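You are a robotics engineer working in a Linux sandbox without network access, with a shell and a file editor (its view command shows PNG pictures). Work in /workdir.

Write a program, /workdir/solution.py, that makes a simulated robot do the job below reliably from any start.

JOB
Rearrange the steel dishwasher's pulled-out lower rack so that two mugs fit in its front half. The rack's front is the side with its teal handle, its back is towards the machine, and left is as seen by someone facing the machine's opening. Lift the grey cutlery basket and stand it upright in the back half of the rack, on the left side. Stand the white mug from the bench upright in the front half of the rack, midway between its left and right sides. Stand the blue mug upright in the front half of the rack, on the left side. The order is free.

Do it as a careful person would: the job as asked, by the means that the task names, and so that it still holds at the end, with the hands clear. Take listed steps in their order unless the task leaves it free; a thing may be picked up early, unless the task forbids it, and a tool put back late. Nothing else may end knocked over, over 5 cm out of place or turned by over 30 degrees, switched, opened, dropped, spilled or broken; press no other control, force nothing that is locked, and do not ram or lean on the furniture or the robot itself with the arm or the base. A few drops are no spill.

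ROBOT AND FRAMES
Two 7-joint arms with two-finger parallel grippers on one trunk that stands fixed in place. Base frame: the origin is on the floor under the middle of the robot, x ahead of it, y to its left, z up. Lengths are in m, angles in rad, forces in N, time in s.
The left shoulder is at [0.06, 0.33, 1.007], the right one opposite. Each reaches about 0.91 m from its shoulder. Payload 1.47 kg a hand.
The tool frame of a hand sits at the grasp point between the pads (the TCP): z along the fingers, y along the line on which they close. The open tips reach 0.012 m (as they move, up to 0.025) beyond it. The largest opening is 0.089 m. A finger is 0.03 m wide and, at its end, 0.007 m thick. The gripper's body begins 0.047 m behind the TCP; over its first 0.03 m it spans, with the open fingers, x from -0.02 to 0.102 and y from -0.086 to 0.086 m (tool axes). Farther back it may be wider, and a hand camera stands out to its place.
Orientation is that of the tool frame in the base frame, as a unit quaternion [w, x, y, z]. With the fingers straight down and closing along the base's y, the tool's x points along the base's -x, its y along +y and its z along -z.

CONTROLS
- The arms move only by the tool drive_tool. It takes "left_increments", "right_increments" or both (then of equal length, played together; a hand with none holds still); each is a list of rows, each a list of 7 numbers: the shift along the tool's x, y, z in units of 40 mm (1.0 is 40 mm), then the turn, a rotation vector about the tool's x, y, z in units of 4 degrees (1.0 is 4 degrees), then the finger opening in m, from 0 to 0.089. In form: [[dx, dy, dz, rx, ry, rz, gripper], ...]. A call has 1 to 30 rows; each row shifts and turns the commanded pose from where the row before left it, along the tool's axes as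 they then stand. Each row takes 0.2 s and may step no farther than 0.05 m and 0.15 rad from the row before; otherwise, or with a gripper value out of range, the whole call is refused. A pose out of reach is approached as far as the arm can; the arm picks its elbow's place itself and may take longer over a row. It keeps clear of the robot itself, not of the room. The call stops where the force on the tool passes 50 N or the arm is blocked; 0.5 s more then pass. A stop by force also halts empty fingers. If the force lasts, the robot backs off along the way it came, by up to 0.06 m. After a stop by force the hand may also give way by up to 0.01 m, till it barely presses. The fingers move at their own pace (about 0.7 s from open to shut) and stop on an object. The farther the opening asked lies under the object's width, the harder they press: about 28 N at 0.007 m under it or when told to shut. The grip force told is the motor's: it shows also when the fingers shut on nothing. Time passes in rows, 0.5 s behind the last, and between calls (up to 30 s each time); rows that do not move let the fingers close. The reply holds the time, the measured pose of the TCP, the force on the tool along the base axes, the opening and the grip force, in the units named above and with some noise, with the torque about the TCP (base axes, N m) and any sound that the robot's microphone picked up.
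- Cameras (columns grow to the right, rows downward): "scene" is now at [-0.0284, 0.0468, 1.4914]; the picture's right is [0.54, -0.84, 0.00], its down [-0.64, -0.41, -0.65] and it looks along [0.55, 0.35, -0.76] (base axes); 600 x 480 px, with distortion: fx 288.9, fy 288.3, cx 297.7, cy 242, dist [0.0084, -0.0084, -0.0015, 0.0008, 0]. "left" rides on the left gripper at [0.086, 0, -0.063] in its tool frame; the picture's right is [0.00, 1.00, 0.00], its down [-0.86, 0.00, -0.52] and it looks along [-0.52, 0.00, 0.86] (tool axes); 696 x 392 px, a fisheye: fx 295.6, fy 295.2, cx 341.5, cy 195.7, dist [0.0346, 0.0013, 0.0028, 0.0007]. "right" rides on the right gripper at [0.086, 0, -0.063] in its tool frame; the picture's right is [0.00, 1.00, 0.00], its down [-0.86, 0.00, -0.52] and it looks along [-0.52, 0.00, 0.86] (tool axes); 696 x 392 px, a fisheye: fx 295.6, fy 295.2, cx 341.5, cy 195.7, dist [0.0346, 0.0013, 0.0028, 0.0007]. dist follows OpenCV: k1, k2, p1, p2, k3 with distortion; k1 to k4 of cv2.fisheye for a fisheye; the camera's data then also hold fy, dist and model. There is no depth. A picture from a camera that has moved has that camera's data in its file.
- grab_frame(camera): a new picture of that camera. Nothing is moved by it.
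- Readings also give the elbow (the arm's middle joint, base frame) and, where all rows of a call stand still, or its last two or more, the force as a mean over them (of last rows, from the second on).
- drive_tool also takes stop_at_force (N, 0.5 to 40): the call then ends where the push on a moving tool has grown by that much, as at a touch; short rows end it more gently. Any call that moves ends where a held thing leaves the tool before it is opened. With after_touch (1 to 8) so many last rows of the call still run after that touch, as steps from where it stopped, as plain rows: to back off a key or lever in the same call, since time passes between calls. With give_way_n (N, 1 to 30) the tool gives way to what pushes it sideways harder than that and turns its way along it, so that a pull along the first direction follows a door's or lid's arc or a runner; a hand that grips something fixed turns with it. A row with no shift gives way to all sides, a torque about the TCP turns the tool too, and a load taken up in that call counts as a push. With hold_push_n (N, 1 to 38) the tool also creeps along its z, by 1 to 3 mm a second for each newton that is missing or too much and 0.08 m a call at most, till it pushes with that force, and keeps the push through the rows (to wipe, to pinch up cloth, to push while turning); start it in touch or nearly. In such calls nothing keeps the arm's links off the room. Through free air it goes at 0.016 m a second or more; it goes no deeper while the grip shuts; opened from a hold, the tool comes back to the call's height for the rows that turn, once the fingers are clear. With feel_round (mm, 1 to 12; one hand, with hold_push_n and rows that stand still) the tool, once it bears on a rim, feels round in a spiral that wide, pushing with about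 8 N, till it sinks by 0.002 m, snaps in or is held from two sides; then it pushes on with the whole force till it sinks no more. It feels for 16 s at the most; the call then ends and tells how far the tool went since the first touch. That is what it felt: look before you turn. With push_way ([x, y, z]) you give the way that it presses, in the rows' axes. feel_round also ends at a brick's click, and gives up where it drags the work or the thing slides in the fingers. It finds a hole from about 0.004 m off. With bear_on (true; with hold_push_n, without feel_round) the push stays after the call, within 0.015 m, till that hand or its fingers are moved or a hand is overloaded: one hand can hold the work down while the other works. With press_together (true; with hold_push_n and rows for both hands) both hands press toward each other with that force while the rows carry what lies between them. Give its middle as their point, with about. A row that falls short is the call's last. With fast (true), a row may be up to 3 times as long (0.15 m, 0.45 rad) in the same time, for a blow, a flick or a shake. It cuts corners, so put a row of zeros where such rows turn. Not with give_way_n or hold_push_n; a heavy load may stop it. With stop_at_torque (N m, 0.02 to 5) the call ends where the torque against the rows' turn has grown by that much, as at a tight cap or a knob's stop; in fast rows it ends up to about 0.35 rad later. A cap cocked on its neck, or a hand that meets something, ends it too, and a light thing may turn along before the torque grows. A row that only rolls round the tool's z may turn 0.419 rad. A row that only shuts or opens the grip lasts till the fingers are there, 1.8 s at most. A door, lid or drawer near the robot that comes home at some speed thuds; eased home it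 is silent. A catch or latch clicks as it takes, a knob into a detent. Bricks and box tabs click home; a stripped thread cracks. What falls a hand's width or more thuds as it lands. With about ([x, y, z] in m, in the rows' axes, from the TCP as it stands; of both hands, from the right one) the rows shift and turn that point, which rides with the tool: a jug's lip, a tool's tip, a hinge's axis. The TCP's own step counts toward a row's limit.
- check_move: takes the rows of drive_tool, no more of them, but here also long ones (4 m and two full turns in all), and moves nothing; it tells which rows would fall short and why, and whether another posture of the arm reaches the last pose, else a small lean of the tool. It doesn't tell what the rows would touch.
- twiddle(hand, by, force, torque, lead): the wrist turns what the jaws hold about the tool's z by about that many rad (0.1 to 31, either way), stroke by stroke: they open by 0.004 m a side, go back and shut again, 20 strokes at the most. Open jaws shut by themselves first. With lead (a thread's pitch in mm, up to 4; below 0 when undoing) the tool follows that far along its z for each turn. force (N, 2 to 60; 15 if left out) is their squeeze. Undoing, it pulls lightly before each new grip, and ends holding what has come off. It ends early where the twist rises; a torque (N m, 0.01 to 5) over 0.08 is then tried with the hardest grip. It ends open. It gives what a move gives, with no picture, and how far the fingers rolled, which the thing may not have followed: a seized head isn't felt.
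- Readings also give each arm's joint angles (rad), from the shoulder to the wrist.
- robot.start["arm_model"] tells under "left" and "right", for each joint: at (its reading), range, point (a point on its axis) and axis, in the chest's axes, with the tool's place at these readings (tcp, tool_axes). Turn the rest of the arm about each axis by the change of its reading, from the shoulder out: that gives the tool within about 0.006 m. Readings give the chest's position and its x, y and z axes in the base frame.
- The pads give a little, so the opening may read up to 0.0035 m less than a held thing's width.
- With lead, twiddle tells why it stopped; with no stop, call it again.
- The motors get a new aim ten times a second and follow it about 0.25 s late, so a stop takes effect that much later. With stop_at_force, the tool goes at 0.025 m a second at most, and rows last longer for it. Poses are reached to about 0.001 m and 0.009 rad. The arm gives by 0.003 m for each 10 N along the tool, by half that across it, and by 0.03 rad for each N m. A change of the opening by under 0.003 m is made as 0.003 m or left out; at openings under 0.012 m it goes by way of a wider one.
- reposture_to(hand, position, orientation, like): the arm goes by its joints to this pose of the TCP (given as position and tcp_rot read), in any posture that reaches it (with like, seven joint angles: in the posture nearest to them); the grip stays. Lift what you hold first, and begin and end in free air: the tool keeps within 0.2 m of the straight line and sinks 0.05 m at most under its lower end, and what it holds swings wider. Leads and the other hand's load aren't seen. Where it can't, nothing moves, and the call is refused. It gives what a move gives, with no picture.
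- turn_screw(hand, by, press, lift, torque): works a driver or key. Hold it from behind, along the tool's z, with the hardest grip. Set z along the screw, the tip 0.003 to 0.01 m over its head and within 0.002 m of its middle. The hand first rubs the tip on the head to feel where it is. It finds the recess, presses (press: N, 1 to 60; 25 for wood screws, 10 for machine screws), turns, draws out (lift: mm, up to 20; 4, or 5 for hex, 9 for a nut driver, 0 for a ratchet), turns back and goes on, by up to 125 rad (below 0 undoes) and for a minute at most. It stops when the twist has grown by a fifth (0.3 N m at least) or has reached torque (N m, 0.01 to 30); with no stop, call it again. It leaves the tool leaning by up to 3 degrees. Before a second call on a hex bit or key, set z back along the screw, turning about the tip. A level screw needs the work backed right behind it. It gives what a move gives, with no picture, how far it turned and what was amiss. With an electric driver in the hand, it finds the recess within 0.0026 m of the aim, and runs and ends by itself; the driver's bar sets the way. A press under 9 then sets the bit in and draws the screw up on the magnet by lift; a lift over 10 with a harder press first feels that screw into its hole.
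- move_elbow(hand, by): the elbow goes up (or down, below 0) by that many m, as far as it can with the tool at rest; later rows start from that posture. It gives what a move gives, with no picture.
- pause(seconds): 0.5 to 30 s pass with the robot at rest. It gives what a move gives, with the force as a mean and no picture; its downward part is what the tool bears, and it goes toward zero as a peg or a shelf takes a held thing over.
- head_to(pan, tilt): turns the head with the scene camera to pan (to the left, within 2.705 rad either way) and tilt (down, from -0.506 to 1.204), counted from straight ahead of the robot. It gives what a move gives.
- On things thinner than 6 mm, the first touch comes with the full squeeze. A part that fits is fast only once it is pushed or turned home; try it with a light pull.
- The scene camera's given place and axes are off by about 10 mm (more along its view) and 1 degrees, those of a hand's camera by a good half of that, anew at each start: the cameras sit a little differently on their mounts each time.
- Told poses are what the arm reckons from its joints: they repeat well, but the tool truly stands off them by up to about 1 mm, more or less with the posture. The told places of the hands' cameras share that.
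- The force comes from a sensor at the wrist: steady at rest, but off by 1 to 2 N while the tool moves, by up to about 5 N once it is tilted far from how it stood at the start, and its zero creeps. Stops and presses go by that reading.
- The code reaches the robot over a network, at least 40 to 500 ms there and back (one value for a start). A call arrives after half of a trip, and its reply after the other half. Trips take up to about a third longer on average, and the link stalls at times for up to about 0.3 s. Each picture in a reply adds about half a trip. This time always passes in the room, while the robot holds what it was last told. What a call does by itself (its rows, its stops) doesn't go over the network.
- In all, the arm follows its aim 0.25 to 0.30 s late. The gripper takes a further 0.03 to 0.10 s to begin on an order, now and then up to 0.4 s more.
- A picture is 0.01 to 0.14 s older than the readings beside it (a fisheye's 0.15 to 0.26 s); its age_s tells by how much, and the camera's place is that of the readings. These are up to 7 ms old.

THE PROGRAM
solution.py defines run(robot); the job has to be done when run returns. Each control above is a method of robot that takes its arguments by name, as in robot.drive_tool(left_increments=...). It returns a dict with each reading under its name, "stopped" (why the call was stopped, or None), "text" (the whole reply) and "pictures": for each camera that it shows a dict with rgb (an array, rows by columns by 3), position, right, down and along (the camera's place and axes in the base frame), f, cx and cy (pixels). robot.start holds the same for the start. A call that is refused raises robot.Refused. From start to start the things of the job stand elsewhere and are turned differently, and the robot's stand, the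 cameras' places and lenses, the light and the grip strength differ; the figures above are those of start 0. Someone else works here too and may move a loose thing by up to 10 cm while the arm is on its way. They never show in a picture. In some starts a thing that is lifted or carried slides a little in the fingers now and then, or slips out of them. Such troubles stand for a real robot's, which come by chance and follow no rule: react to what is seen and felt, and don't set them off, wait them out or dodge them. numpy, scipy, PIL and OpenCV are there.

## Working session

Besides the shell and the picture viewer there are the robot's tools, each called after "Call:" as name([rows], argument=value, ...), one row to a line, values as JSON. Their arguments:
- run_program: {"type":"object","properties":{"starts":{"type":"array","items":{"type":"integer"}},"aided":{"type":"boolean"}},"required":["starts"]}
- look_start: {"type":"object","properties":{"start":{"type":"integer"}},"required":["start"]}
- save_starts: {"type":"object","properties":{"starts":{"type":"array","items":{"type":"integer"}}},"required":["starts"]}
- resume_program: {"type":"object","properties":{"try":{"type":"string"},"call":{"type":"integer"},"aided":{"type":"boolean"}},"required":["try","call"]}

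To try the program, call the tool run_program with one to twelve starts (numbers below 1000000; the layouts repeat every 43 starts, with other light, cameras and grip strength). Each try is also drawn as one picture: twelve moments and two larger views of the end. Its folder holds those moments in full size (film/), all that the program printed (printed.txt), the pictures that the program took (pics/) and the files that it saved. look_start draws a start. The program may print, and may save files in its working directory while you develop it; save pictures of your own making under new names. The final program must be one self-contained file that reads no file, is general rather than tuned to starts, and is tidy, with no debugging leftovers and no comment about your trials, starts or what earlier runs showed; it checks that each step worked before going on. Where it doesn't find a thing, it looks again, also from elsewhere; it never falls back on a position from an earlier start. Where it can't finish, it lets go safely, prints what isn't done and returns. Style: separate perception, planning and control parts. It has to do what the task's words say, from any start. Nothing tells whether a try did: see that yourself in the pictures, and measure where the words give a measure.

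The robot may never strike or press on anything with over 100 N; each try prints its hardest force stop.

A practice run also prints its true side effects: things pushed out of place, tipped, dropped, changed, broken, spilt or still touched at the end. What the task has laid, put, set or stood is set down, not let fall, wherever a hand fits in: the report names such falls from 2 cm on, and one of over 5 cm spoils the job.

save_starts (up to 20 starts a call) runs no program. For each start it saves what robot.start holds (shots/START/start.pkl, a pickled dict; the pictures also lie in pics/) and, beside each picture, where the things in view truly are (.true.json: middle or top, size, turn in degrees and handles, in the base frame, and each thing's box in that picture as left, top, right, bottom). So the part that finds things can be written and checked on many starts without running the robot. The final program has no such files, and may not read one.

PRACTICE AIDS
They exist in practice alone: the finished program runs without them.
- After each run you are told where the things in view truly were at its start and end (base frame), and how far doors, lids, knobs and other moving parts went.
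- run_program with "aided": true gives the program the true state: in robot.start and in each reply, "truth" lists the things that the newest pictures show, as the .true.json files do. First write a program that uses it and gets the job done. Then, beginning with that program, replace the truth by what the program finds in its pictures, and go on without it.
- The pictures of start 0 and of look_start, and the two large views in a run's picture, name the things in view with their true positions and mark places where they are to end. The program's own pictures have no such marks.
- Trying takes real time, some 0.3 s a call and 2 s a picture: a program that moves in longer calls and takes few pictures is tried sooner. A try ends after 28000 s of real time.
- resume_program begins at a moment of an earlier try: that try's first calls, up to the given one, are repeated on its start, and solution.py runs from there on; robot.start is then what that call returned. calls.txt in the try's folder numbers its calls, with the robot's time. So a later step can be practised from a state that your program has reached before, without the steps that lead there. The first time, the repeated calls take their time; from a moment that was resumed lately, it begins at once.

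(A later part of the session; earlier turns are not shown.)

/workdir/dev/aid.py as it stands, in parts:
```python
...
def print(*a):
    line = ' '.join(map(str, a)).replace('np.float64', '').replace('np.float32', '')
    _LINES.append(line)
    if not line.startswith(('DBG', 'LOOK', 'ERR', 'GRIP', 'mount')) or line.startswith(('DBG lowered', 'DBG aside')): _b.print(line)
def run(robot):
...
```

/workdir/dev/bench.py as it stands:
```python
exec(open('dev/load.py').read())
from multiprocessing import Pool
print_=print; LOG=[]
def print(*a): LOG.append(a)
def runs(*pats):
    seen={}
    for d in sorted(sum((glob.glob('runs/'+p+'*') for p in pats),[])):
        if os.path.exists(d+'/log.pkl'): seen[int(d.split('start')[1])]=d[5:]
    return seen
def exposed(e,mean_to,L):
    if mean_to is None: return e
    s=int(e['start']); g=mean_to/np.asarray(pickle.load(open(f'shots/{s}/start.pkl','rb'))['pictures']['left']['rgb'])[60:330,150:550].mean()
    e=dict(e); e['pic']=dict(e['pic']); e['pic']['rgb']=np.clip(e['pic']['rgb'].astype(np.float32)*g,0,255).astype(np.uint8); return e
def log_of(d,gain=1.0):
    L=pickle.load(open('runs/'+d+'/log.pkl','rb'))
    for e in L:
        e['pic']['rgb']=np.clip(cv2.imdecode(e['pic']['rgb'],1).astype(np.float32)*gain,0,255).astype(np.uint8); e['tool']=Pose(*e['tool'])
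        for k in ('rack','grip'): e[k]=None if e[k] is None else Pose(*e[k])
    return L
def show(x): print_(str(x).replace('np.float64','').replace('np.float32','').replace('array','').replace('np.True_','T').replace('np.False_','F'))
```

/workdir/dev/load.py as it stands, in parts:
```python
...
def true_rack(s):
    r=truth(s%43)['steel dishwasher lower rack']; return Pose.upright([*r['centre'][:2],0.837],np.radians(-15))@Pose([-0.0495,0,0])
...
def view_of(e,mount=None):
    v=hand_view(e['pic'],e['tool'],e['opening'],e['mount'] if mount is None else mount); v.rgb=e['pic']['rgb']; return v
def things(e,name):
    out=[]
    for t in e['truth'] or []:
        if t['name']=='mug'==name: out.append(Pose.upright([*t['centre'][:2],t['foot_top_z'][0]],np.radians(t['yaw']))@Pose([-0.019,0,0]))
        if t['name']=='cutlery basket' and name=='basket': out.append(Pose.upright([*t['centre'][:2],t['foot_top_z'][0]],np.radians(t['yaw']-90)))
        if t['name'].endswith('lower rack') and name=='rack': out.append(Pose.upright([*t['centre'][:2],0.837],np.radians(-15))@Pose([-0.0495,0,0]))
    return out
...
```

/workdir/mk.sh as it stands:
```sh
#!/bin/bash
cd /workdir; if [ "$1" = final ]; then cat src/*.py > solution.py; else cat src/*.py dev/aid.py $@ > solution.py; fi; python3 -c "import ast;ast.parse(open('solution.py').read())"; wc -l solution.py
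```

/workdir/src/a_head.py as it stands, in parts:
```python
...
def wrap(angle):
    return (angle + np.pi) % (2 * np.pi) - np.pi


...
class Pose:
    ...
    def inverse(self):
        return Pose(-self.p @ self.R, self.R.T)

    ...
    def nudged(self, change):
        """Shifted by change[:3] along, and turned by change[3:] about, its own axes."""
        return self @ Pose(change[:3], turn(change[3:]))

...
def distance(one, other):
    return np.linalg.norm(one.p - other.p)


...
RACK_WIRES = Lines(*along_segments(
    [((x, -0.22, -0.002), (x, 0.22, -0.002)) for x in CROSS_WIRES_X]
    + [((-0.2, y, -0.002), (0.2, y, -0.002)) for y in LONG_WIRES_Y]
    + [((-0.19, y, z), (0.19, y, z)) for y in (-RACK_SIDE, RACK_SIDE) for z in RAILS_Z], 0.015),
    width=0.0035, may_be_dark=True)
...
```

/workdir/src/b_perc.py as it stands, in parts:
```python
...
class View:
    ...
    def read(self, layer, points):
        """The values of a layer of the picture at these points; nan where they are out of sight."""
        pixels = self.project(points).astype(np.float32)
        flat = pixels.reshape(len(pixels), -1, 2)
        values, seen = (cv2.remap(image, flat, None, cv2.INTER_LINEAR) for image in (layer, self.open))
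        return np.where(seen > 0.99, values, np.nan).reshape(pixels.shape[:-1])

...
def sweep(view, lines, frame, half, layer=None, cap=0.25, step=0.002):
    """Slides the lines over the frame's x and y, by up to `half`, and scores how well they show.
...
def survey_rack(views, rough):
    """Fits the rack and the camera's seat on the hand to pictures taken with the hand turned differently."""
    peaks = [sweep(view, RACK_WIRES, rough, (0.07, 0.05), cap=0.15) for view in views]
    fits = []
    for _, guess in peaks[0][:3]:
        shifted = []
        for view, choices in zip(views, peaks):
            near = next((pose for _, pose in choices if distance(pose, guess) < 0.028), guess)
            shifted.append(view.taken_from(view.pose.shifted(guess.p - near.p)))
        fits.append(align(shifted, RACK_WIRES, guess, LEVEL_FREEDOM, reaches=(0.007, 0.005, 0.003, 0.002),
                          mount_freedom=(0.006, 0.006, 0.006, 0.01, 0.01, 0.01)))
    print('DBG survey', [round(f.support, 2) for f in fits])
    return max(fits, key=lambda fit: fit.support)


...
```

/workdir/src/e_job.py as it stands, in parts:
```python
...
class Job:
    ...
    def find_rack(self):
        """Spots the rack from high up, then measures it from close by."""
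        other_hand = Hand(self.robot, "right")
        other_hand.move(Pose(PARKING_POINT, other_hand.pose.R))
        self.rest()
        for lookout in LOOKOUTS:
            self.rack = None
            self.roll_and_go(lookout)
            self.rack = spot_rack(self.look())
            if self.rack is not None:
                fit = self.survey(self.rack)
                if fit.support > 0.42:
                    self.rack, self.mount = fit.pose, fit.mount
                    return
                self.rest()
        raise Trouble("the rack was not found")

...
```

```bash
cd /workdir && cat > dev/t31.py <<'E'
exec(open('dev/bench.py').read())
D=sorted(d[5:] for d in glob.glob('runs/027*')+glob.glob('runs/026*'))
def one(d):
    L=log_of(d); S=[e for e in L if e['tag'].startswith('survey')]; V=[view_of(e) for e in S]; r=S[0]['rack']; tr=things(S[0],'rack'); tr=tr[0] if tr else true_rack(int(d.split('start')[1]))
    out=[d,(1000*(tr.inverse()@r).p[:2]).round(0),round(np.degrees(wrap(r.yaw-tr.yaw)),1)]
    for ch in ([0,0,0],[0.15,0.1,0],[0,0,np.pi],[0.1,-0.1,np.pi/2],[0,0,0.5],[0,-0.1,0],[0.1,0,0]):
        f=survey_rack(V,r.nudged([ch[0],ch[1],0,0,0,ch[2]])); out.append((round(f.support,2),round(1000*distance(f.pose,tr))))
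    return out
with Pool(2) as p:
    for o in p.map(one,D): show(o)
E
time python3 dev/t31.py
```

```text
['026_start106', ([10., -1.]), (0.0), ((0.58), 2), ((0.25), 213), ((0.55), 2), ((0.26), 140), ((0.23), 49), ((0.39), 116), ((0.39), 72)]
['026_start18', ([-10.,  -8.]), (0.0), ((0.5), 2), ((0.22), 102), ((0.47), 2), ((0.25), 76), ((0.19), 43), ((0.34), 80), ((0.39), 69)]
['026_start53', ([7., 0.]), (0.0), ((0.53), 1), ((0.23), 215), ((0.47), 1), ((0.3), 93), ((0.2), 55), ((0.35), 67), ((0.3), 40)]
['026_start64', ([5., 5.]), (0.0), ((0.49), 2), ((0.23), 180), ((0.46), 2), ((0.24), 141), ((0.2), 44), ((0.38), 52), ((0.35), 162)]
['026_start74', ([18., -1.]), (0.0), ((0.57), 2), ((0.25), 208), ((0.54), 2), ((0.29), 114), ((0.22), 42), ((0.35), 79), ((0.34), 57)]
['026_start88', ([-6.,  3.]), (0.0), ((0.57), 2), ((0.23), 187), ((0.53), 2), ((0.3), 86), ((0.21), 67), ((0.38), 118), ((0.44), 37)]
['026_start91', ([12.,  8.]), (0.0), ((0.6), 1), ((0.25), 215), ((0.56), 1), ((0.27), 95), ((0.21), 42), ((0.4), 118), ((0.4), 68)]
['026_start99', ([-8.,  4.]), (0.0), ((0.56), 1), ((0.26), 178), ((0.53), 1), ((0.28), 115), ((0.22), 43), ((0.4), 50), ((0.44), 41)]
['027_start114', ([-4.,  4.]), (0.0), ((0.57), 1), ((0.24), 194), ((0.52), 1), ((0.3), 85), ((0.2), 46), ((0.4), 117), ((0.44), 39)]
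['027_start18', ([-10.,  -5.]), (0.0), ((0.51), 2), ((0.2), 163), ((0.48), 2), ((0.27), 95), ((0.2), 88), ((0.34), 118), ((0.39), 73)]
['027_start22', ([ 1., -4.]), (0.0), ((0.51), 1), ((0.19), 90), ((0.45), 1), ((0.26), 124), ((0.2), 66), ((0.37), 79), ((0.39), 69)]
['027_start25', ([7., 1.]), (0.0), ((0.59), 2), ((0.26), 212), ((0.54), 2), ((0.28), 75), ((0.2), 40), ((0.38), 116), ((0.45), 72)]
['027_start27', ([-4., -0.]), (-1.0), ((0.59), 3), ((0.23), 225), ((0.54), 3), ((0.31), 75), ((0.21), 85), ((0.37), 117), ((0.46), 42)]
['027_start66', ([4., 3.]), (0.0), ((0.59), 2), ((0.26), 207), ((0.55), 2), ((0.28), 159), ((0.22), 51), ((0.4), 81), ((0.46), 41)]
['027_start67', ([-4., 26.]), (0.0), ((0.48), 2), ((0.21), 142), ((0.46), 1), ((0.25), 96), ((0.19), 78), ((0.37), 61), ((0.38), 38)]
['027_start89', ([-1., -7.]), (1.0), ((0.45), 1), ((0.23), 206), ((0.43), 1), ((0.3), 154), ((0.18), 82), ((0.36), 79), ((0.35), 74)]
real	2m27.409s
user	4m46.210s
sys	0m0.717s
```

```bash
cd /workdir && python3 - <<'E'
p='src/e_job.py'; s=open(p).read()
s=s.replace("if fit.support > 0.42:","if fit.support > 0.35 and distance(fit.pose, self.rack) < 0.05:"); open(p,'w').write(s)
p='src/b_perc.py'; s=open(p).read()
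s=s.replace("sweep(view, RACK_WIRES, rough, (0.07, 0.05), cap=0.15)","sweep(view, RACK_WIRES, rough, (0.044, 0.044), cap=0.15)"); open(p,'w').write(s)
s=open('dev/aid.py').read()
s=s.replace(" or line.startswith(('DBG lowered', 'DBG aside'))"," or line.startswith(('DBG aside',))"); open('dev/aid.py','w').write(s)
E
./mk.sh
```

```text
1329 solution.py
```

Call:
run_program(starts=[20,21,23,26,28,29,32,43,44,45,46,47], aided=true)

```text
start 20: the program ran to its end; ended at 284 s after 230 calls; force stops 0; side effects: none; picture: runs/028_start20/film.png
truly, at the start (base frame, m): cutlery basket middle [0.414, 0.754, 0.946], turned 75.0 degrees; lower rack back left spot top [0.173, 0.628, 0.837], turned 75.0 degrees; mug middle [0.416, 0.242, 0.757], turned 110.0 degrees; mug middle [0.486, 0.083, 0.757], turned -18.0 degrees; lower rack front left spot top [0.367, 0.577, 0.837], turned 75.0 degrees; left basket lid middle [0.401, 0.707, 0.965], turned to -0.0 degrees (shut 0.0, open 86.0); right basket lid middle [0.426, 0.801, 0.965], turned to -0.0 degrees (shut 0.0, open 86.0); steel dishwasher lower rack middle [0.357, 0.74, 0.88], slid to 0.525 (shut 0.0, open 0.525); steel dishwasher upper rack middle [-0.155, 0.826, 1.185], slid to 0.0 (shut 0.0, open 0.44); front cup shelf middle [-0.026, 1.011, 1.246], turned to -0.0 degrees (shut 0.0, open 95.0); steel dishwasher door middle [0.384, 0.733, 0.764], turned to 90.0 degrees (shut 0.0, open 90.0)
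truly, at the end (base frame, m): cutlery basket middle [0.17, 0.632, 0.946], turned 75.0 degrees; mug middle [0.501, 0.684, 0.884], turned -85.0 degrees; lower rack front middle spot top [0.406, 0.727, 0.837], turned 75.0 degrees; mug middle [0.455, 0.535, 0.884], turned -107.0 degrees; lower rack front left spot top [0.367, 0.577, 0.837], turned 75.0 degrees; steel dishwasher cover release key middle [0.597, 0.585, 0.812], slid to -0.0 (shut 0.0, open 0.002); steel dishwasher lower rack middle [0.357, 0.74, 0.88], slid to 0.525 (shut 0.0, open 0.525); left basket lid middle [0.157, 0.585, 0.965], turned to -0.0 degrees (shut 0.0, open 86.0); steel dishwasher tablet cover middle [0.627, 0.697, 0.814], slid to 0.066 (shut 0.0, open 0.066); right basket lid middle [0.182, 0.679, 0.965], turned to -0.0 degrees (shut 0.0, open 86.0)
truly, parts that move: left basket lid turns from 0 (shut) to 86 (open) degrees: -0 at the start, -0 to -0 on the way, -0 at the end; right basket lid turns from 0 (shut) to 86 (open) degrees: -0 at the start, -0 to -0 on the way, -0 at the end; steel dishwasher lower rack slides from 0 (shut) to 525 (open) mm: 525 at the start, 525 to 525 on the way, 525 at the end; steel dishwasher upper rack slides from 0 (shut) to 440 (open) mm: 0 at the start, 0 to 0 on the way, 0 at the end; front cup shelf turns from 0 (shut) to 95 (open) degrees: -0 at the start, -0 to -0 on the way, -0 at the end; steel dishwasher door turns from 0 (shut) to 90 (open) degrees: 90 at the start, 90 to 90 on the way, 90 at the end; steel dishwasher cover release key slides from 0 (shut) to 2 (open) mm: -0 at the start, -0 to -0 on the way, -0 at the end; steel dishwasher tablet cover slides from 0 (shut) to 66 (open) mm: 66 at the start, 66 to 66 on the way, 66 at the end
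blue: it is no longer where it was seen

start 21: the program ran to its end; ended at 249 s after 192 calls; force stops 0; side effects: none; picture: runs/028_start21/film.png
truly, at the start (base frame, m): cutlery basket middle [0.414, 0.804, 0.946], turned 75.0 degrees; lower rack back left spot top [0.174, 0.678, 0.837], turned 75.0 degrees; mug middle [0.422, 0.309, 0.757], turned -140.0 degrees; mug middle [0.476, 0.1, 0.757], turned 97.0 degrees; lower rack front left spot top [0.367, 0.627, 0.837], turned 75.0 degrees; left basket lid middle [0.401, 0.757, 0.965], turned to -0.0 degrees (shut 0.0, open 86.0); steel dishwasher lower rack middle [0.358, 0.79, 0.88], slid to 0.525 (shut 0.0, open 0.525); right basket lid middle [0.426, 0.851, 0.965], turned to -0.0 degrees (shut 0.0, open 86.0); dinner plate middle [0.512, -0.192, 0.735], turned 130.0 degrees; dinner plate middle [0.511, -0.193, 0.729], turned 110.0 degrees; steel dishwasher door middle [0.384, 0.783, 0.764], turned to 90.0 degrees (shut 0.0, open 90.0); dinner plate middle [0.51, -0.194, 0.722], turned 90.0 degrees; steel dishwasher salt cap middle [-0.067, 0.727, 0.778], turned 90.0 degrees; used tumbler middle [0.565, 0.246, 0.756], turned 90.0 degrees; spoon middle [0.713, 0.006, 0.719], turned -178.0 degrees; spoon middle [0.707, 0.066, 0.719], turned 177.0 degrees
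truly, at the end (base frame, m): cutlery basket middle [0.171, 0.683, 0.946], turned 75.0 degrees; mug middle [0.51, 0.768, 0.884], turned 56.0 degrees; lower rack front middle spot top [0.407, 0.777, 0.837], turned 75.0 degrees; mug middle [0.455, 0.585, 0.884], turned -107.0 degrees; lower rack front left spot top [0.367, 0.627, 0.837], turned 75.0 degrees; steel dishwasher cover release key middle [0.598, 0.635, 0.812], slid to -0.0 (shut 0.0, open 0.002); left basket lid middle [0.158, 0.636, 0.965], turned to -0.0 degrees (shut 0.0, open 86.0)
truly, parts that move: left basket lid turns from 0 (shut) to 86 (open) degrees: -0 at the start, -0 to -0 on the way, -0 at the end; steel dishwasher lower rack slides from 0 (shut) to 525 (open) mm: 525 at the start, 525 to 525 on the way, 525 at the end; right basket lid turns from 0 (shut) to 86 (open) degrees: -0 at the start, -0 to -0 on the way, -0 at the end; steel dishwasher door turns from 0 (shut) to 90 (open) degrees: 90 at the start, 90 to 90 on the way, 90 at the end; steel dishwasher cover release key slides from 0 (shut) to 2 (open) mm: -0 at the start, -0 to -0 on the way, -0 at the end; steel dishwasher tablet cover slides from 0 (shut) to 66 (open) mm: 66 at the start, 66 to 66 on the way, 66 at the end

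start 23: the program ran to its end; ended at 285 s after 230 calls; force stops 0; side effects: none; picture: runs/028_start23/film.png
truly, at the start (base frame, m): cutlery basket middle [0.414, 0.754, 0.946], turned 75.0 degrees; lower rack back left spot top [0.174, 0.628, 0.837], turned 75.0 degrees; mug middle [0.424, 0.268, 0.757], turned -6.0 degrees; lower rack front middle spot top [0.407, 0.727, 0.837], turned 75.0 degrees; mug middle [0.457, 0.092, 0.757], turned 19.0 degrees; lower rack front left spot top [0.367, 0.577, 0.837], turned 75.0 degrees; left basket lid middle [0.401, 0.707, 0.965], turned to -0.0 degrees (shut 0.0, open 86.0); right basket lid middle [0.426, 0.801, 0.965], turned to -0.0 degrees (shut 0.0, open 86.0); steel dishwasher lower rack middle [0.358, 0.74, 0.88], slid to 0.525 (shut 0.0, open 0.525); steel dishwasher upper rack middle [-0.155, 0.826, 1.185], slid to 0.0 (shut 0.0, open 0.44); steel dishwasher door middle [0.384, 0.733, 0.764], turned to 90.0 degrees (shut 0.0, open 90.0)
truly, at the end (base frame, m): cutlery basket middle [0.173, 0.632, 0.946], turned 75.0 degrees; mug middle [0.5, 0.721, 0.884], turned 94.0 degrees; lower rack front middle spot top [0.407, 0.727, 0.837], turned 75.0 degrees; mug middle [0.451, 0.539, 0.884], turned -124.0 degrees; lower rack front left spot top [0.367, 0.577, 0.837], turned 75.0 degrees; steel dishwasher cover release key middle [0.598, 0.585, 0.812], slid to -0.0 (shut 0.0, open 0.002); left basket lid middle [0.161, 0.585, 0.965], turned to -0.0 degrees (shut 0.0, open 86.0); steel dishwasher lower rack middle [0.358, 0.74, 0.88], slid to 0.5248 (shut 0.0, open 0.525); steel dishwasher tablet cover middle [0.628, 0.697, 0.814], slid to 0.066 (shut 0.0, open 0.066); right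 basket lid middle [0.186, 0.679, 0.965], turned to -0.0 degrees (shut 0.0, open 86.0)
truly, parts that move: left basket lid turns from 0 (shut) to 86 (open) degrees: -0 at the start, -0 to -0 on the way, -0 at the end; right basket lid turns from 0 (shut) to 86 (open) degrees: -0 at the start, -0 to -0 on the way, -0 at the end; steel dishwasher lower rack slides from 0 (shut) to 525 (open) mm: 525 at the start, 524.7 to 525 on the way, 524.8 at the end; steel dishwasher upper rack slides from 0 (shut) to 440 (open) mm: 0 at the start, 0 to 0 on the way, 0 at the end; steel dishwasher door turns from 0 (shut) to 90 (open) degrees: 90 at the start, 90 to 90 on the way, 90 at the end; steel dishwasher cover release key slides from 0 (shut) to 2 (open) mm: -0 at the start, -0 to -0 on the way, -0 at the end; steel dishwasher tablet cover slides from 0 (shut) to 66 (open) mm: 66 at the start, 66 to 66 on the way, 66 at the end
white: it is no longer where it was seen

start 26: the program ran to its end; ended at 332 s after 226 calls; force stops 0; side effects: none; picture: runs/028_start26/film.png
truly, at the start (base frame, m): cutlery basket middle [0.414, 0.754, 0.946], turned 75.0 degrees; lower rack back left spot top [0.174, 0.628, 0.837], turned 75.0 degrees; mug middle [0.413, 0.315, 0.757], turned 97.0 degrees; lower rack front middle spot top [0.407, 0.727, 0.837], turned 75.0 degrees; mug middle [0.453, 0.096, 0.757], turned -114.0 degrees; lower rack front left spot top [0.367, 0.577, 0.837], turned 75.0 degrees; left basket lid middle [0.401, 0.707, 0.965], turned to -0.0 degrees (shut 0.0, open 86.0); right basket lid middle [0.426, 0.801, 0.965], turned to -0.0 degrees (shut 0.0, open 86.0); steel dishwasher lower rack middle [0.358, 0.74, 0.88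], slid to 0.525 (shut 0.0, open 0.525); steel dishwasher upper rack middle [-0.155, 0.826, 1.185], slid to 0.0 (shut 0.0, open 0.44)
truly, at the end (base frame, m): cutlery basket middle [0.173, 0.632, 0.946], turned 75.0 degrees; mug middle [0.502, 0.684, 0.884], turned -85.0 degrees; lower rack front middle spot top [0.407, 0.727, 0.837], turned 75.0 degrees; mug middle [0.45, 0.537, 0.884], turned -124.0 degrees; lower rack front left spot top [0.367, 0.577, 0.837], turned 75.0 degrees; steel dishwasher cover release key middle [0.598, 0.585, 0.812], slid to -0.0 (shut 0.0, open 0.002); left basket lid middle [0.16, 0.585, 0.965], turned to -0.0 degrees (shut 0.0, open 86.0); steel dishwasher lower rack middle [0.358, 0.74, 0.88], slid to 0.525 (shut 0.0, open 0.525); steel dishwasher tablet cover middle [0.628, 0.697, 0.814], slid to 0.066 (shut 0.0, open 0.066); right basket lid middle [0.185, 0.679, 0.965], turned to -0.0 degrees (shut 0.0, open 86.0)
truly, parts that move: left basket lid turns from 0 (shut) to 86 (open) degrees: -0 at the start, -0 to -0 on the way, -0 at the end; right basket lid turns from 0 (shut) to 86 (open) degrees: -0 at the start, -0 to -0 on the way, -0 at the end; steel dishwasher lower rack slides from 0 (shut) to 525 (open) mm: 525 at the start, 525 to 525 on the way, 525 at the end; steel dishwasher upper rack slides from 0 (shut) to 440 (open) mm: 0 at the start, 0 to 0 on the way, 0 at the end; steel dishwasher cover release key slides from 0 (shut) to 2 (open) mm: -0 at the start, -0 to -0 on the way, -0 at the end; steel dishwasher tablet cover slides from 0 (shut) to 66 (open) mm: 66 at the start, 66 to 66 on the way, 66 at the end; steel dishwasher door turns from 0 (shut) to 90 (open) degrees: 90 at the start, 90 to 90 on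 the way, 90 at the end
blue: it is no longer where it was seen

start 28: the program ran to its end; ended at 249 s after 187 calls; force stops 0; side effects: none; picture: runs/028_start28/film.png
truly, at the start (base frame, m): cutlery basket middle [0.414, 0.754, 0.946], turned 75.0 degrees; lower rack back left spot top [0.173, 0.628, 0.837], turned 75.0 degrees; mug middle [0.437, 0.217, 0.757], turned -73.0 degrees; lower rack front middle spot top [0.406, 0.727, 0.837], turned 75.0 degrees; mug middle [0.48, 0.034, 0.757], turned 90.0 degrees; lower rack front left spot top [0.367, 0.577, 0.837], turned 75.0 degrees; left basket lid middle [0.401, 0.707, 0.965], turned to -0.0 degrees (shut 0.0, open 86.0); steel dishwasher lower rack middle [0.357, 0.74, 0.88], slid to 0.525 (shut 0.0, open 0.525); right basket lid middle [0.426, 0.801, 0.965], turned to -0.0 degrees (shut 0.0, open 86.0); steel dishwasher upper rack middle [-0.155, 0.826, 1.185], slid to 0.0 (shut 0.0, open 0.44); steel dishwasher door middle [0.384, 0.733, 0.764], turned to 90.0 degrees (shut 0.0, open 90.0); steel dishwasher salt cap middle [-0.067, 0.677, 0.778], turned 90.0 degrees; steel dishwasher filter middle [-0.033, 0.844, 0.736], turned 90.0 degrees
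truly, at the end (base frame, m): cutlery basket middle [0.173, 0.632, 0.946], turned 75.0 degrees; mug middle [0.511, 0.717, 0.884], turned 56.0 degrees; lower rack front middle spot top [0.406, 0.727, 0.837], turned 75.0 degrees; mug middle [0.454, 0.536, 0.884], turned -112.0 degrees; lower rack front left spot top [0.367, 0.577, 0.837], turned 75.0 degrees; steel dishwasher cover release key middle [0.597, 0.585, 0.812], slid to -0.0 (shut 0.0, open 0.002); left basket lid middle [0.161, 0.585, 0.965], turned to -0.0 degrees (shut 0.0, open 86.0); steel dishwasher lower rack middle [0.357, 0.74, 0.88], slid to 0.525 (shut 0.0, open 0.525); steel dishwasher tablet cover middle [0.627, 0.697, 0.814], slid to 0.066 (shut 0.0, open 0.066); right basket lid middle [0.185, 0.679, 0.965], turned to -0.0 degrees (shut 0.0, open 86.0)
truly, parts that move: left basket lid turns from 0 (shut) to 86 (open) degrees: -0 at the start, -0 to -0 on the way, -0 at the end; steel dishwasher lower rack slides from 0 (shut) to 525 (open) mm: 525 at the start, 524.9 to 525 on the way, 525 at the end; right basket lid turns from 0 (shut) to 86 (open) degrees: -0 at the start, -0 to -0 on the way, -0 at the end; steel dishwasher upper rack slides from 0 (shut) to 440 (open) mm: 0 at the start, 0 to 0 on the way, 0 at the end; steel dishwasher door turns from 0 (shut) to 90 (open) degrees: 90 at the start, 90 to 90 on the way, 90 at the end; steel dishwasher cover release key slides from 0 (shut) to 2 (open) mm: -0 at the start, -0 to -0 on the way, -0 at the end; steel dishwasher tablet cover slides from 0 (shut) to 66 (open) mm: 66 at the start, 66 to 66 on the way, 66 at the end

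start 29: the program ran to its end; ended at 301 s after 233 calls; force stops 0; side effects: none; picture: runs/028_start29/film.png
truly, at the start (base frame, m): cutlery basket middle [0.414, 0.754, 0.946], turned 75.0 degrees; lower rack back left spot top [0.174, 0.628, 0.837], turned 75.0 degrees; mug middle [0.417, 0.357, 0.757], turned -115.0 degrees; lower rack front middle spot top [0.407, 0.727, 0.837], turned 75.0 degrees; mug middle [0.433, 0.129, 0.757], turned -144.0 degrees; lower rack front left spot top [0.367, 0.577, 0.837], turned 75.0 degrees; left basket lid middle [0.401, 0.707, 0.965], turned to -0.0 degrees (shut 0.0, open 86.0); right basket lid middle [0.426, 0.801, 0.965], turned to -0.0 degrees (shut 0.0, open 86.0); steel dishwasher lower rack middle [0.358, 0.74, 0.88], slid to 0.525 (shut 0.0, open 0.525); steel dishwasher upper rack middle [-0.155, 0.826, 1.185], slid to 0.0 (shut 0.0, open 0.44); steel dishwasher door middle [0.384, 0.733, 0.764], turned to 90.0 degrees (shut 0.0, open 90.0)
truly, at the end (base frame, m): cutlery basket middle [0.173, 0.634, 0.946], turned 75.0 degrees; mug middle [0.492, 0.685, 0.884], turned -115.0 degrees; lower rack front middle spot top [0.407, 0.727, 0.837], turned 75.0 degrees; mug middle [0.472, 0.566, 0.884], turned 57.0 degrees; lower rack front left spot top [0.367, 0.577, 0.837], turned 75.0 degrees; steel dishwasher cover release key middle [0.598, 0.585, 0.812], slid to -0.0 (shut 0.0, open 0.002); left basket lid middle [0.161, 0.587, 0.965], turned to -0.0 degrees (shut 0.0, open 86.0); steel dishwasher lower rack middle [0.358, 0.74, 0.88], slid to 0.5249 (shut 0.0, open 0.525); steel dishwasher tablet cover middle [0.628, 0.697, 0.814], slid to 0.066 (shut 0.0, open 0.066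); right basket lid middle [0.186, 0.681, 0.965], turned to -0.0 degrees (shut 0.0, open 86.0)
truly, parts that move: left basket lid turns from 0 (shut) to 86 (open) degrees: -0 at the start, -0 to -0 on the way, -0 at the end; right basket lid turns from 0 (shut) to 86 (open) degrees: -0 at the start, -0 to -0 on the way, -0 at the end; steel dishwasher lower rack slides from 0 (shut) to 525 (open) mm: 525 at the start, 524.9 to 525 on the way, 524.9 at the end; steel dishwasher upper rack slides from 0 (shut) to 440 (open) mm: 0 at the start, 0 to 0 on the way, 0 at the end; steel dishwasher door turns from 0 (shut) to 90 (open) degrees: 90 at the start, 90 to 90 on the way, 90 at the end; steel dishwasher cover release key slides from 0 (shut) to 2 (open) mm: -0 at the start, -0 to -0 on the way, -0 at the end; steel dishwasher tablet cover slides from 0 (shut) to 66 (open) mm: 66 at the start, 66 to 66 on the way, 66 at the end
DBG aside [0. 0. 0.] 59.99999999999999 -0.03568281063270137

start 32: the program ran to its end; ended at 257 s after 171 calls; force stops 0; side effects: none; picture: runs/028_start32/film.png
truly, at the start (base frame, m): cutlery basket middle [0.464, 0.804, 0.946], turned 75.0 degrees; lower rack back left spot top [0.224, 0.678, 0.837], turned 75.0 degrees; mug middle [0.478, 0.37, 0.757], turned -133.0 degrees; lower rack front middle spot top [0.457, 0.777, 0.837], turned 75.0 degrees; mug middle [0.531, 0.189, 0.757], turned 112.0 degrees; lower rack front left spot top [0.417, 0.627, 0.837], turned 75.0 degrees; left basket lid middle [0.451, 0.757, 0.965], turned to -0.0 degrees (shut 0.0, open 86.0); steel dishwasher lower rack middle [0.408, 0.79, 0.88], slid to 0.525 (shut 0.0, open 0.525); steel dishwasher upper rack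 middle [-0.105, 0.876, 1.185], slid to 0.0 (shut 0.0, open 0.44); right basket lid middle [0.476, 0.851, 0.965], turned to -0.0 degrees (shut 0.0, open 86.0); steel dishwasher salt cap middle [-0.017, 0.727, 0.778], turned 90.0 degrees; steel dishwasher door middle [0.434, 0.783, 0.764], turned to 90.0 degrees (shut 0.0, open 90.0)
truly, at the end (base frame, m): cutlery basket middle [0.222, 0.682, 0.946], turned 75.0 degrees; mug middle [0.549, 0.769, 0.884], turned 94.0 degrees; lower rack front middle spot top [0.457, 0.777, 0.837], turned 75.0 degrees; mug middle [0.506, 0.583, 0.884], turned -105.0 degrees; lower rack front left spot top [0.417, 0.627, 0.837], turned 75.0 degrees; steel dishwasher cover release key middle [0.648, 0.635, 0.812], slid to -0.0 (shut 0.0, open 0.002); left basket lid middle [0.21, 0.635, 0.965], turned to -0.0 degrees (shut 0.0, open 86.0); used tumbler middle [0.615, 0.324, 0.756], turned 90.0 degrees; right basket lid middle [0.235, 0.729, 0.965], turned to -0.0 degrees (shut 0.0, open 86.0); steel dishwasher lower rack middle [0.408, 0.79, 0.88], slid to 0.525 (shut 0.0, open 0.525)
truly, parts that move: left basket lid turns from 0 (shut) to 86 (open) degrees: -0 at the start, -0 to -0 on the way, -0 at the end; steel dishwasher lower rack slides from 0 (shut) to 525 (open) mm: 525 at the start, 525 to 525 on the way, 525 at the end; steel dishwasher upper rack slides from 0 (shut) to 440 (open) mm: 0 at the start, 0 to 0 on the way, 0 at the end; right basket lid turns from 0 (shut) to 86 (open) degrees: -0 at the start, -0 to -0 on the way, -0 at the end; steel dishwasher door turns from 0 (shut) to 90 (open) degrees: 90 at the start, 90 to 90 on the way, 90 at the end; steel dishwasher cover release key slides from 0 (shut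) to 2 (open) mm: -0 at the start, -0 to -0 on the way, -0 at the end; steel dishwasher tablet cover slides from 0 (shut) to 66 (open) mm: 66 at the start, 66 to 66 on the way, 66 at the end

start 43: the program ran to its end; ended at 284 s after 228 calls; force stops 0; side effects: none; picture: runs/028_start43/film.png
truly, at the start (base frame, m): cutlery basket middle [0.464, 0.804, 0.946], turned 75.0 degrees; lower rack back left spot top [0.224, 0.678, 0.837], turned 75.0 degrees; mug middle [0.481, 0.379, 0.757], turned -89.0 degrees; lower rack front middle spot top [0.457, 0.777, 0.837], turned 75.0 degrees; mug middle [0.514, 0.119, 0.757], turned -11.0 degrees; lower rack front left spot top [0.417, 0.627, 0.837], turned 75.0 degrees; left basket lid middle [0.451, 0.757, 0.965], turned to -0.0 degrees (shut 0.0, open 86.0); right basket lid middle [0.476, 0.851, 0.965], turned to -0.0 degrees (shut 0.0, open 86.0); steel dishwasher lower rack middle [0.408, 0.79, 0.88], slid to 0.525 (shut 0.0, open 0.525); steel dishwasher upper rack middle [-0.105, 0.876, 1.185], slid to 0.0 (shut 0.0, open 0.44); steel dishwasher door middle [0.434, 0.783, 0.764], turned to 90.0 degrees (shut 0.0, open 90.0); steel dishwasher salt cap middle [-0.017, 0.727, 0.778], turned 90.0 degrees
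truly, at the end (base frame, m): cutlery basket middle [0.224, 0.686, 0.946], turned 75.0 degrees; mug middle [0.548, 0.773, 0.884], turned 94.0 degrees; lower rack front middle spot top [0.456, 0.777, 0.837], turned 75.0 degrees; mug middle [0.502, 0.589, 0.884], turned -123.0 degrees; lower rack front left spot top [0.417, 0.627, 0.837], turned 75.0 degrees; steel dishwasher cover release key middle [0.648, 0.635, 0.812], slid to -0.0 (shut 0.0, open 0.002); left basket lid middle [0.212, 0.639, 0.965], turned to -0.0 degrees (shut 0.0, open 86.0); right basket lid middle [0.237, 0.733, 0.965], turned to -0.0 degrees (shut 0.0, open 86.0); steel dishwasher lower rack middle [0.407, 0.79, 0.88], slid to 0.5247 (shut 0.0, open 0.525)
truly, parts that move: left basket lid turns from 0 (shut) to 86 (open) degrees: -0 at the start, -0 to -0 on the way, -0 at the end; right basket lid turns from 0 (shut) to 86 (open) degrees: -0 at the start, -0 to -0 on the way, -0 at the end; steel dishwasher lower rack slides from 0 (shut) to 525 (open) mm: 525 at the start, 524.6 to 525 on the way, 524.7 at the end; steel dishwasher upper rack slides from 0 (shut) to 440 (open) mm: 0 at the start, 0 to 0 on the way, 0 at the end; steel dishwasher door turns from 0 (shut) to 90 (open) degrees: 90 at the start, 90 to 90 on the way, 90 at the end; steel dishwasher cover release key slides from 0 (shut) to 2 (open) mm: -0 at the start, -0 to -0 on the way, -0 at the end; steel dishwasher tablet cover slides from 0 (shut) to 66 (open) mm: 66 at the start, 66 to 66 on the way, 66 at the end
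DBG aside [0. 0. 0.] -30.000000000000004 -0.03505461112326168

start 44: the program ran to its end; ended at 223 s after 184 calls; force stops 0; side effects: none; picture: runs/028_start44/film.png
truly, at the start (base frame, m): cutlery basket middle [0.414, 0.754, 0.946], turned 75.0 degrees; lower rack back left spot top [0.173, 0.628, 0.837], turned 75.0 degrees; mug middle [0.44, 0.307, 0.757], turned 45.0 degrees; mug middle [0.483, 0.003, 0.757], turned 176.0 degrees; lower rack front left spot top [0.367, 0.577, 0.837], turned 75.0 degrees; left basket lid middle [0.401, 0.707, 0.965], turned to -0.0 degrees (shut 0.0, open 86.0); right basket lid middle [0.426, 0.801, 0.965], turned to -0.0 degrees (shut 0.0, open 86.0); steel dishwasher cover release key middle [0.597, 0.585, 0.812], slid to -0.0 (shut 0.0, open 0.002); steel dishwasher lower rack middle [0.357, 0.74, 0.88], slid to 0.525 (shut 0.0, open 0.525); used tumbler middle [0.565, 0.183, 0.756], turned 90.0 degrees; spoon middle [0.707, 0.003, 0.719], turned 177.0 degrees; steel dishwasher tablet cover middle [0.627, 0.697, 0.814], slid to 0.066 (shut 0.0, open 0.066); spoon middle [0.713, -0.057, 0.719], turned -178.0 degrees; teaspoon middle [0.713, 0.058, 0.717], turned -176.0 degrees; dinner plate middle [0.512, -0.255, 0.735], turned 130.0 degrees; fork middle [0.707, -0.112, 0.721], turned 178.0 degrees
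truly, at the end (base frame, m): cutlery basket middle [0.172, 0.631, 0.946], turned 75.0 degrees; lower rack back left spot top [0.173, 0.628, 0.837], turned 75.0 degrees; mug middle [0.508, 0.718, 0.884], turned 57.0 degrees; lower rack front middle spot top [0.406, 0.727, 0.837], turned 75.0 degrees; mug middle [0.456, 0.534, 0.884], turned -106.0 degrees; lower rack front left spot top [0.367, 0.577, 0.837], turned 75.0 degrees; steel dishwasher cover release key middle [0.597, 0.585, 0.812], slid to -0.0 (shut 0.0, open 0.002); left basket lid middle [0.159, 0.584, 0.965], turned to -0.0 degrees (shut 0.0, open 86.0); steel dishwasher lower rack middle [0.357, 0.74, 0.88], slid to 0.525 (shut 0.0, open 0.525); steel dishwasher tablet cover middle [0.627, 0.697, 0.814], slid to 0.066 (shut 0.0, open 0.066); right basket lid middle [0.184, 0.678, 0.965], turned to -0.0 degrees (shut 0.0, open 86.0)
truly, parts that move: left basket lid turns from 0 (shut) to 86 (open) degrees: -0 at the start, -0 to -0 on the way, -0 at the end; right basket lid turns from 0 (shut) to 86 (open) degrees: -0 at the start, -0 to -0 on the way, -0 at the end; steel dishwasher cover release key slides from 0 (shut) to 2 (open) mm: -0 at the start, -0 to -0 on the way, -0 at the end; steel dishwasher lower rack slides from 0 (shut) to 525 (open) mm: 525 at the start, 525 to 525 on the way, 525 at the end; steel dishwasher tablet cover slides from 0 (shut) to 66 (open) mm: 66 at the start, 66 to 66 on the way, 66 at the end; steel dishwasher door turns from 0 (shut) to 90 (open) degrees: 90 at the start, 90 to 90 on the way, 90 at the end; steel dishwasher upper rack slides from 0 (shut) to 440 (open) mm: 0 at the start, 0 to 0 on the way, 0 at the end; front cup shelf turns from 0 (shut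) to 95 (open) degrees: -0 at the start, -0 to -0 on the way, -0 at the end

start 45: the program ran to its end; ended at 239 s after 190 calls; force stops 0; side effects: none; picture: runs/028_start45/film.png
truly, at the start (base frame, m): cutlery basket middle [0.414, 0.754, 0.946], turned 75.0 degrees; lower rack back left spot top [0.173, 0.628, 0.837], turned 75.0 degrees; mug middle [0.431, 0.233, 0.757], turned -147.0 degrees; lower rack front middle spot top [0.406, 0.727, 0.837], turned 75.0 degrees; mug middle [0.48, -0.021, 0.757], turned 90.0 degrees; lower rack front left spot top [0.367, 0.577, 0.837], turned 75.0 degrees; left basket lid middle [0.401, 0.707, 0.965], turned to -0.0 degrees (shut 0.0, open 86.0); steel dishwasher lower rack middle [0.357, 0.74, 0.88], slid to 0.525 (shut 0.0, open 0.525); right basket lid middle [0.426, 0.801, 0.965], turned to -0.0 degrees (shut 0.0, open 86.0); steel dishwasher upper rack middle [-0.155, 0.826, 1.185], slid to 0.0 (shut 0.0, open 0.44); steel dishwasher door middle [0.384, 0.733, 0.764], turned to 90.0 degrees (shut 0.0, open 90.0); steel dishwasher salt cap middle [-0.067, 0.677, 0.778], turned 90.0 degrees
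truly, at the end (base frame, m): cutlery basket middle [0.173, 0.632, 0.946], turned 75.0 degrees; mug middle [0.511, 0.718, 0.884], turned 55.0 degrees; lower rack front middle spot top [0.406, 0.727, 0.837], turned 75.0 degrees; mug middle [0.456, 0.535, 0.884], turned -102.0 degrees; lower rack front left spot top [0.366, 0.577, 0.837], turned 75.0 degrees; steel dishwasher cover release key middle [0.597, 0.585, 0.812], slid to -0.0 (shut 0.0, open 0.002); left basket lid middle [0.16, 0.585, 0.965], turned to -0.0 degrees (shut 0.0, open 86.0); steel dishwasher lower rack middle [0.357, 0.74, 0.88], slid to 0.5248 (shut 0.0, open 0.525); steel dishwasher tablet cover middle [0.627, 0.697, 0.814], slid to 0.066 (shut 0.0, open 0.066); right basket lid middle [0.186, 0.679, 0.965], turned to -0.0 degrees (shut 0.0, open 86.0)
truly, parts that move: left basket lid turns from 0 (shut) to 86 (open) degrees: -0 at the start, -0 to -0 on the way, -0 at the end; steel dishwasher lower rack slides from 0 (shut) to 525 (open) mm: 525 at the start, 524.8 to 525 on the way, 524.8 at the end; right basket lid turns from 0 (shut) to 86 (open) degrees: -0 at the start, -0 to -0 on the way, -0 at the end; steel dishwasher upper rack slides from 0 (shut) to 440 (open) mm: 0 at the start, 0 to 0 on the way, 0 at the end; steel dishwasher door turns from 0 (shut) to 90 (open) degrees: 90 at the start, 90 to 90 on the way, 90 at the end; steel dishwasher cover release key slides from 0 (shut) to 2 (open) mm: -0 at the start, -0 to -0 on the way, -0 at the end; steel dishwasher tablet cover slides from 0 (shut) to 66 (open) mm: 66 at the start, 66 to 66 on the way, 66 at the end

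start 46: the program ran to its end; ended at 350 s after 224 calls; force stops 0; side effects: none; picture: runs/028_start46/film.png
truly, at the start (base frame, m): cutlery basket middle [0.414, 0.804, 0.946], turned 75.0 degrees; lower rack back left spot top [0.174, 0.678, 0.837], turned 75.0 degrees; mug middle [0.437, 0.303, 0.757], turned -119.0 degrees; lower rack front middle spot top [0.407, 0.777, 0.837], turned 75.0 degrees; mug middle [0.48, 0.094, 0.757], turned 90.0 degrees; lower rack front left spot top [0.367, 0.627, 0.837], turned 75.0 degrees; left basket lid middle [0.401, 0.757, 0.965], turned to -0.0 degrees (shut 0.0, open 86.0); steel dishwasher lower rack middle [0.358, 0.79, 0.88], slid to 0.525 (shut 0.0, open 0.525); right basket lid middle [0.426, 0.851, 0.965], turned to -0.0 degrees (shut 0.0, open 86.0); steel dishwasher door middle [0.384, 0.783, 0.764], turned to 90.0 degrees (shut 0.0, open 90.0); steel dishwasher salt cap middle [-0.067, 0.727, 0.778], turned 90.0 degrees
truly, at the end (base frame, m): cutlery basket middle [0.171, 0.683, 0.946], turned 75.0 degrees; mug middle [0.511, 0.766, 0.884], turned 56.0 degrees; lower rack front middle spot top [0.407, 0.777, 0.837], turned 75.0 degrees; mug middle [0.455, 0.584, 0.884], turned -106.0 degrees; lower rack front left spot top [0.367, 0.627, 0.837], turned 75.0 degrees; steel dishwasher cover release key middle [0.598, 0.635, 0.812], slid to -0.0 (shut 0.0, open 0.002); used tumbler middle [0.565, 0.291, 0.756], turned 90.0 degrees; left basket lid middle [0.159, 0.636, 0.965], turned to -0.0 degrees (shut 0.0, open 86.0)
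truly, parts that move: left basket lid turns from 0 (shut) to 86 (open) degrees: -0 at the start, -0 to -0 on the way, -0 at the end; steel dishwasher lower rack slides from 0 (shut) to 525 (open) mm: 525 at the start, 525 to 525 on the way, 525 at the end; right basket lid turns from 0 (shut) to 86 (open) degrees: -0 at the start, -0 to -0 on the way, -0 at the end; steel dishwasher door turns from 0 (shut) to 90 (open) degrees: 90 at the start, 90 to 90 on the way, 90 at the end; steel dishwasher cover release key slides from 0 (shut) to 2 (open) mm: -0 at the start, -0 to -0 on the way, -0 at the end; steel dishwasher tablet cover slides from 0 (shut) to 66 (open) mm: 66 at the start, 66 to 66 on the way, 66 at the end
white: it is no longer where it was seen

start 47: the program ran to its end; ended at 255 s after 185 calls; force stops 0; side effects: none; picture: runs/028_start47/film.png
truly, at the start (base frame, m): cutlery basket middle [0.414, 0.754, 0.946], turned 75.0 degrees; lower rack back left spot top [0.173, 0.628, 0.837], turned 75.0 degrees; mug middle [0.424, 0.26, 0.757], turned -168.0 degrees; lower rack front middle spot top [0.406, 0.727, 0.837], turned 75.0 degrees; mug middle [0.484, 0.087, 0.757], turned 46.0 degrees; lower rack front left spot top [0.367, 0.577, 0.837], turned 75.0 degrees; left basket lid middle [0.401, 0.707, 0.965], turned to -0.0 degrees (shut 0.0, open 86.0); steel dishwasher lower rack middle [0.357, 0.74, 0.88], slid to 0.525 (shut 0.0, open 0.525); right basket lid middle [0.426, 0.801, 0.965], turned to -0.0 degrees (shut 0.0, open 86.0); steel dishwasher upper rack middle [-0.155, 0.826, 1.185], slid to 0.0 (shut 0.0, open 0.44); steel dishwasher door middle [0.384, 0.733, 0.764], turned to 90.0 degrees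 (shut 0.0, open 90.0); front cup shelf middle [-0.026, 1.011, 1.246], turned to -0.0 degrees (shut 0.0, open 95.0); steel dishwasher salt cap middle [-0.067, 0.677, 0.778], turned 90.0 degrees; steel dishwasher filter middle [-0.033, 0.844, 0.736], turned 90.0 degrees
truly, at the end (base frame, m): cutlery basket middle [0.171, 0.634, 0.946], turned 75.0 degrees; mug middle [0.512, 0.717, 0.884], turned 54.0 degrees; lower rack front middle spot top [0.406, 0.727, 0.837], turned 75.0 degrees; mug middle [0.456, 0.535, 0.884], turned -105.0 degrees; lower rack front left spot top [0.367, 0.577, 0.837], turned 75.0 degrees; steel dishwasher cover release key middle [0.597, 0.585, 0.812], slid to -0.0 (shut 0.0, open 0.002); steel dishwasher lower rack middle [0.357, 0.74, 0.88], slid to 0.525 (shut 0.0, open 0.525); left basket lid middle [0.159, 0.587, 0.965], turned to -0.0 degrees (shut 0.0, open 86.0); steel dishwasher tablet cover middle [0.627, 0.697, 0.814], slid to 0.066 (shut 0.0, open 0.066); right basket lid middle [0.184, 0.681, 0.965], turned to -0.0 degrees (shut 0.0, open 86.0)
truly, parts that move: left basket lid turns from 0 (shut) to 86 (open) degrees: -0 at the start, -0 to -0 on the way, -0 at the end; steel dishwasher lower rack slides from 0 (shut) to 525 (open) mm: 525 at the start, 525 to 525 on the way, 525 at the end; right basket lid turns from 0 (shut) to 86 (open) degrees: -0 at the start, -0 to -0 on the way, -0 at the end; steel dishwasher upper rack slides from 0 (shut) to 440 (open) mm: 0 at the start, 0 to 0 on the way, 0 at the end; steel dishwasher door turns from 0 (shut) to 90 (open) degrees: 90 at the start, 90 to 90 on the way, 90 at the end; front cup shelf turns from 0 (shut) to 95 (open) degrees: -0 at the start, -0 to -0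 on the way, -0 at the end; steel dishwasher cover release key slides from 0 (shut) to 2 (open) mm: -0 at the start, -0 to -0 on the way, -0 at the end; steel dishwasher tablet cover slides from 0 (shut) to 66 (open) mm: 66 at the start, 66 to 66 on the way, 66 at the end
```

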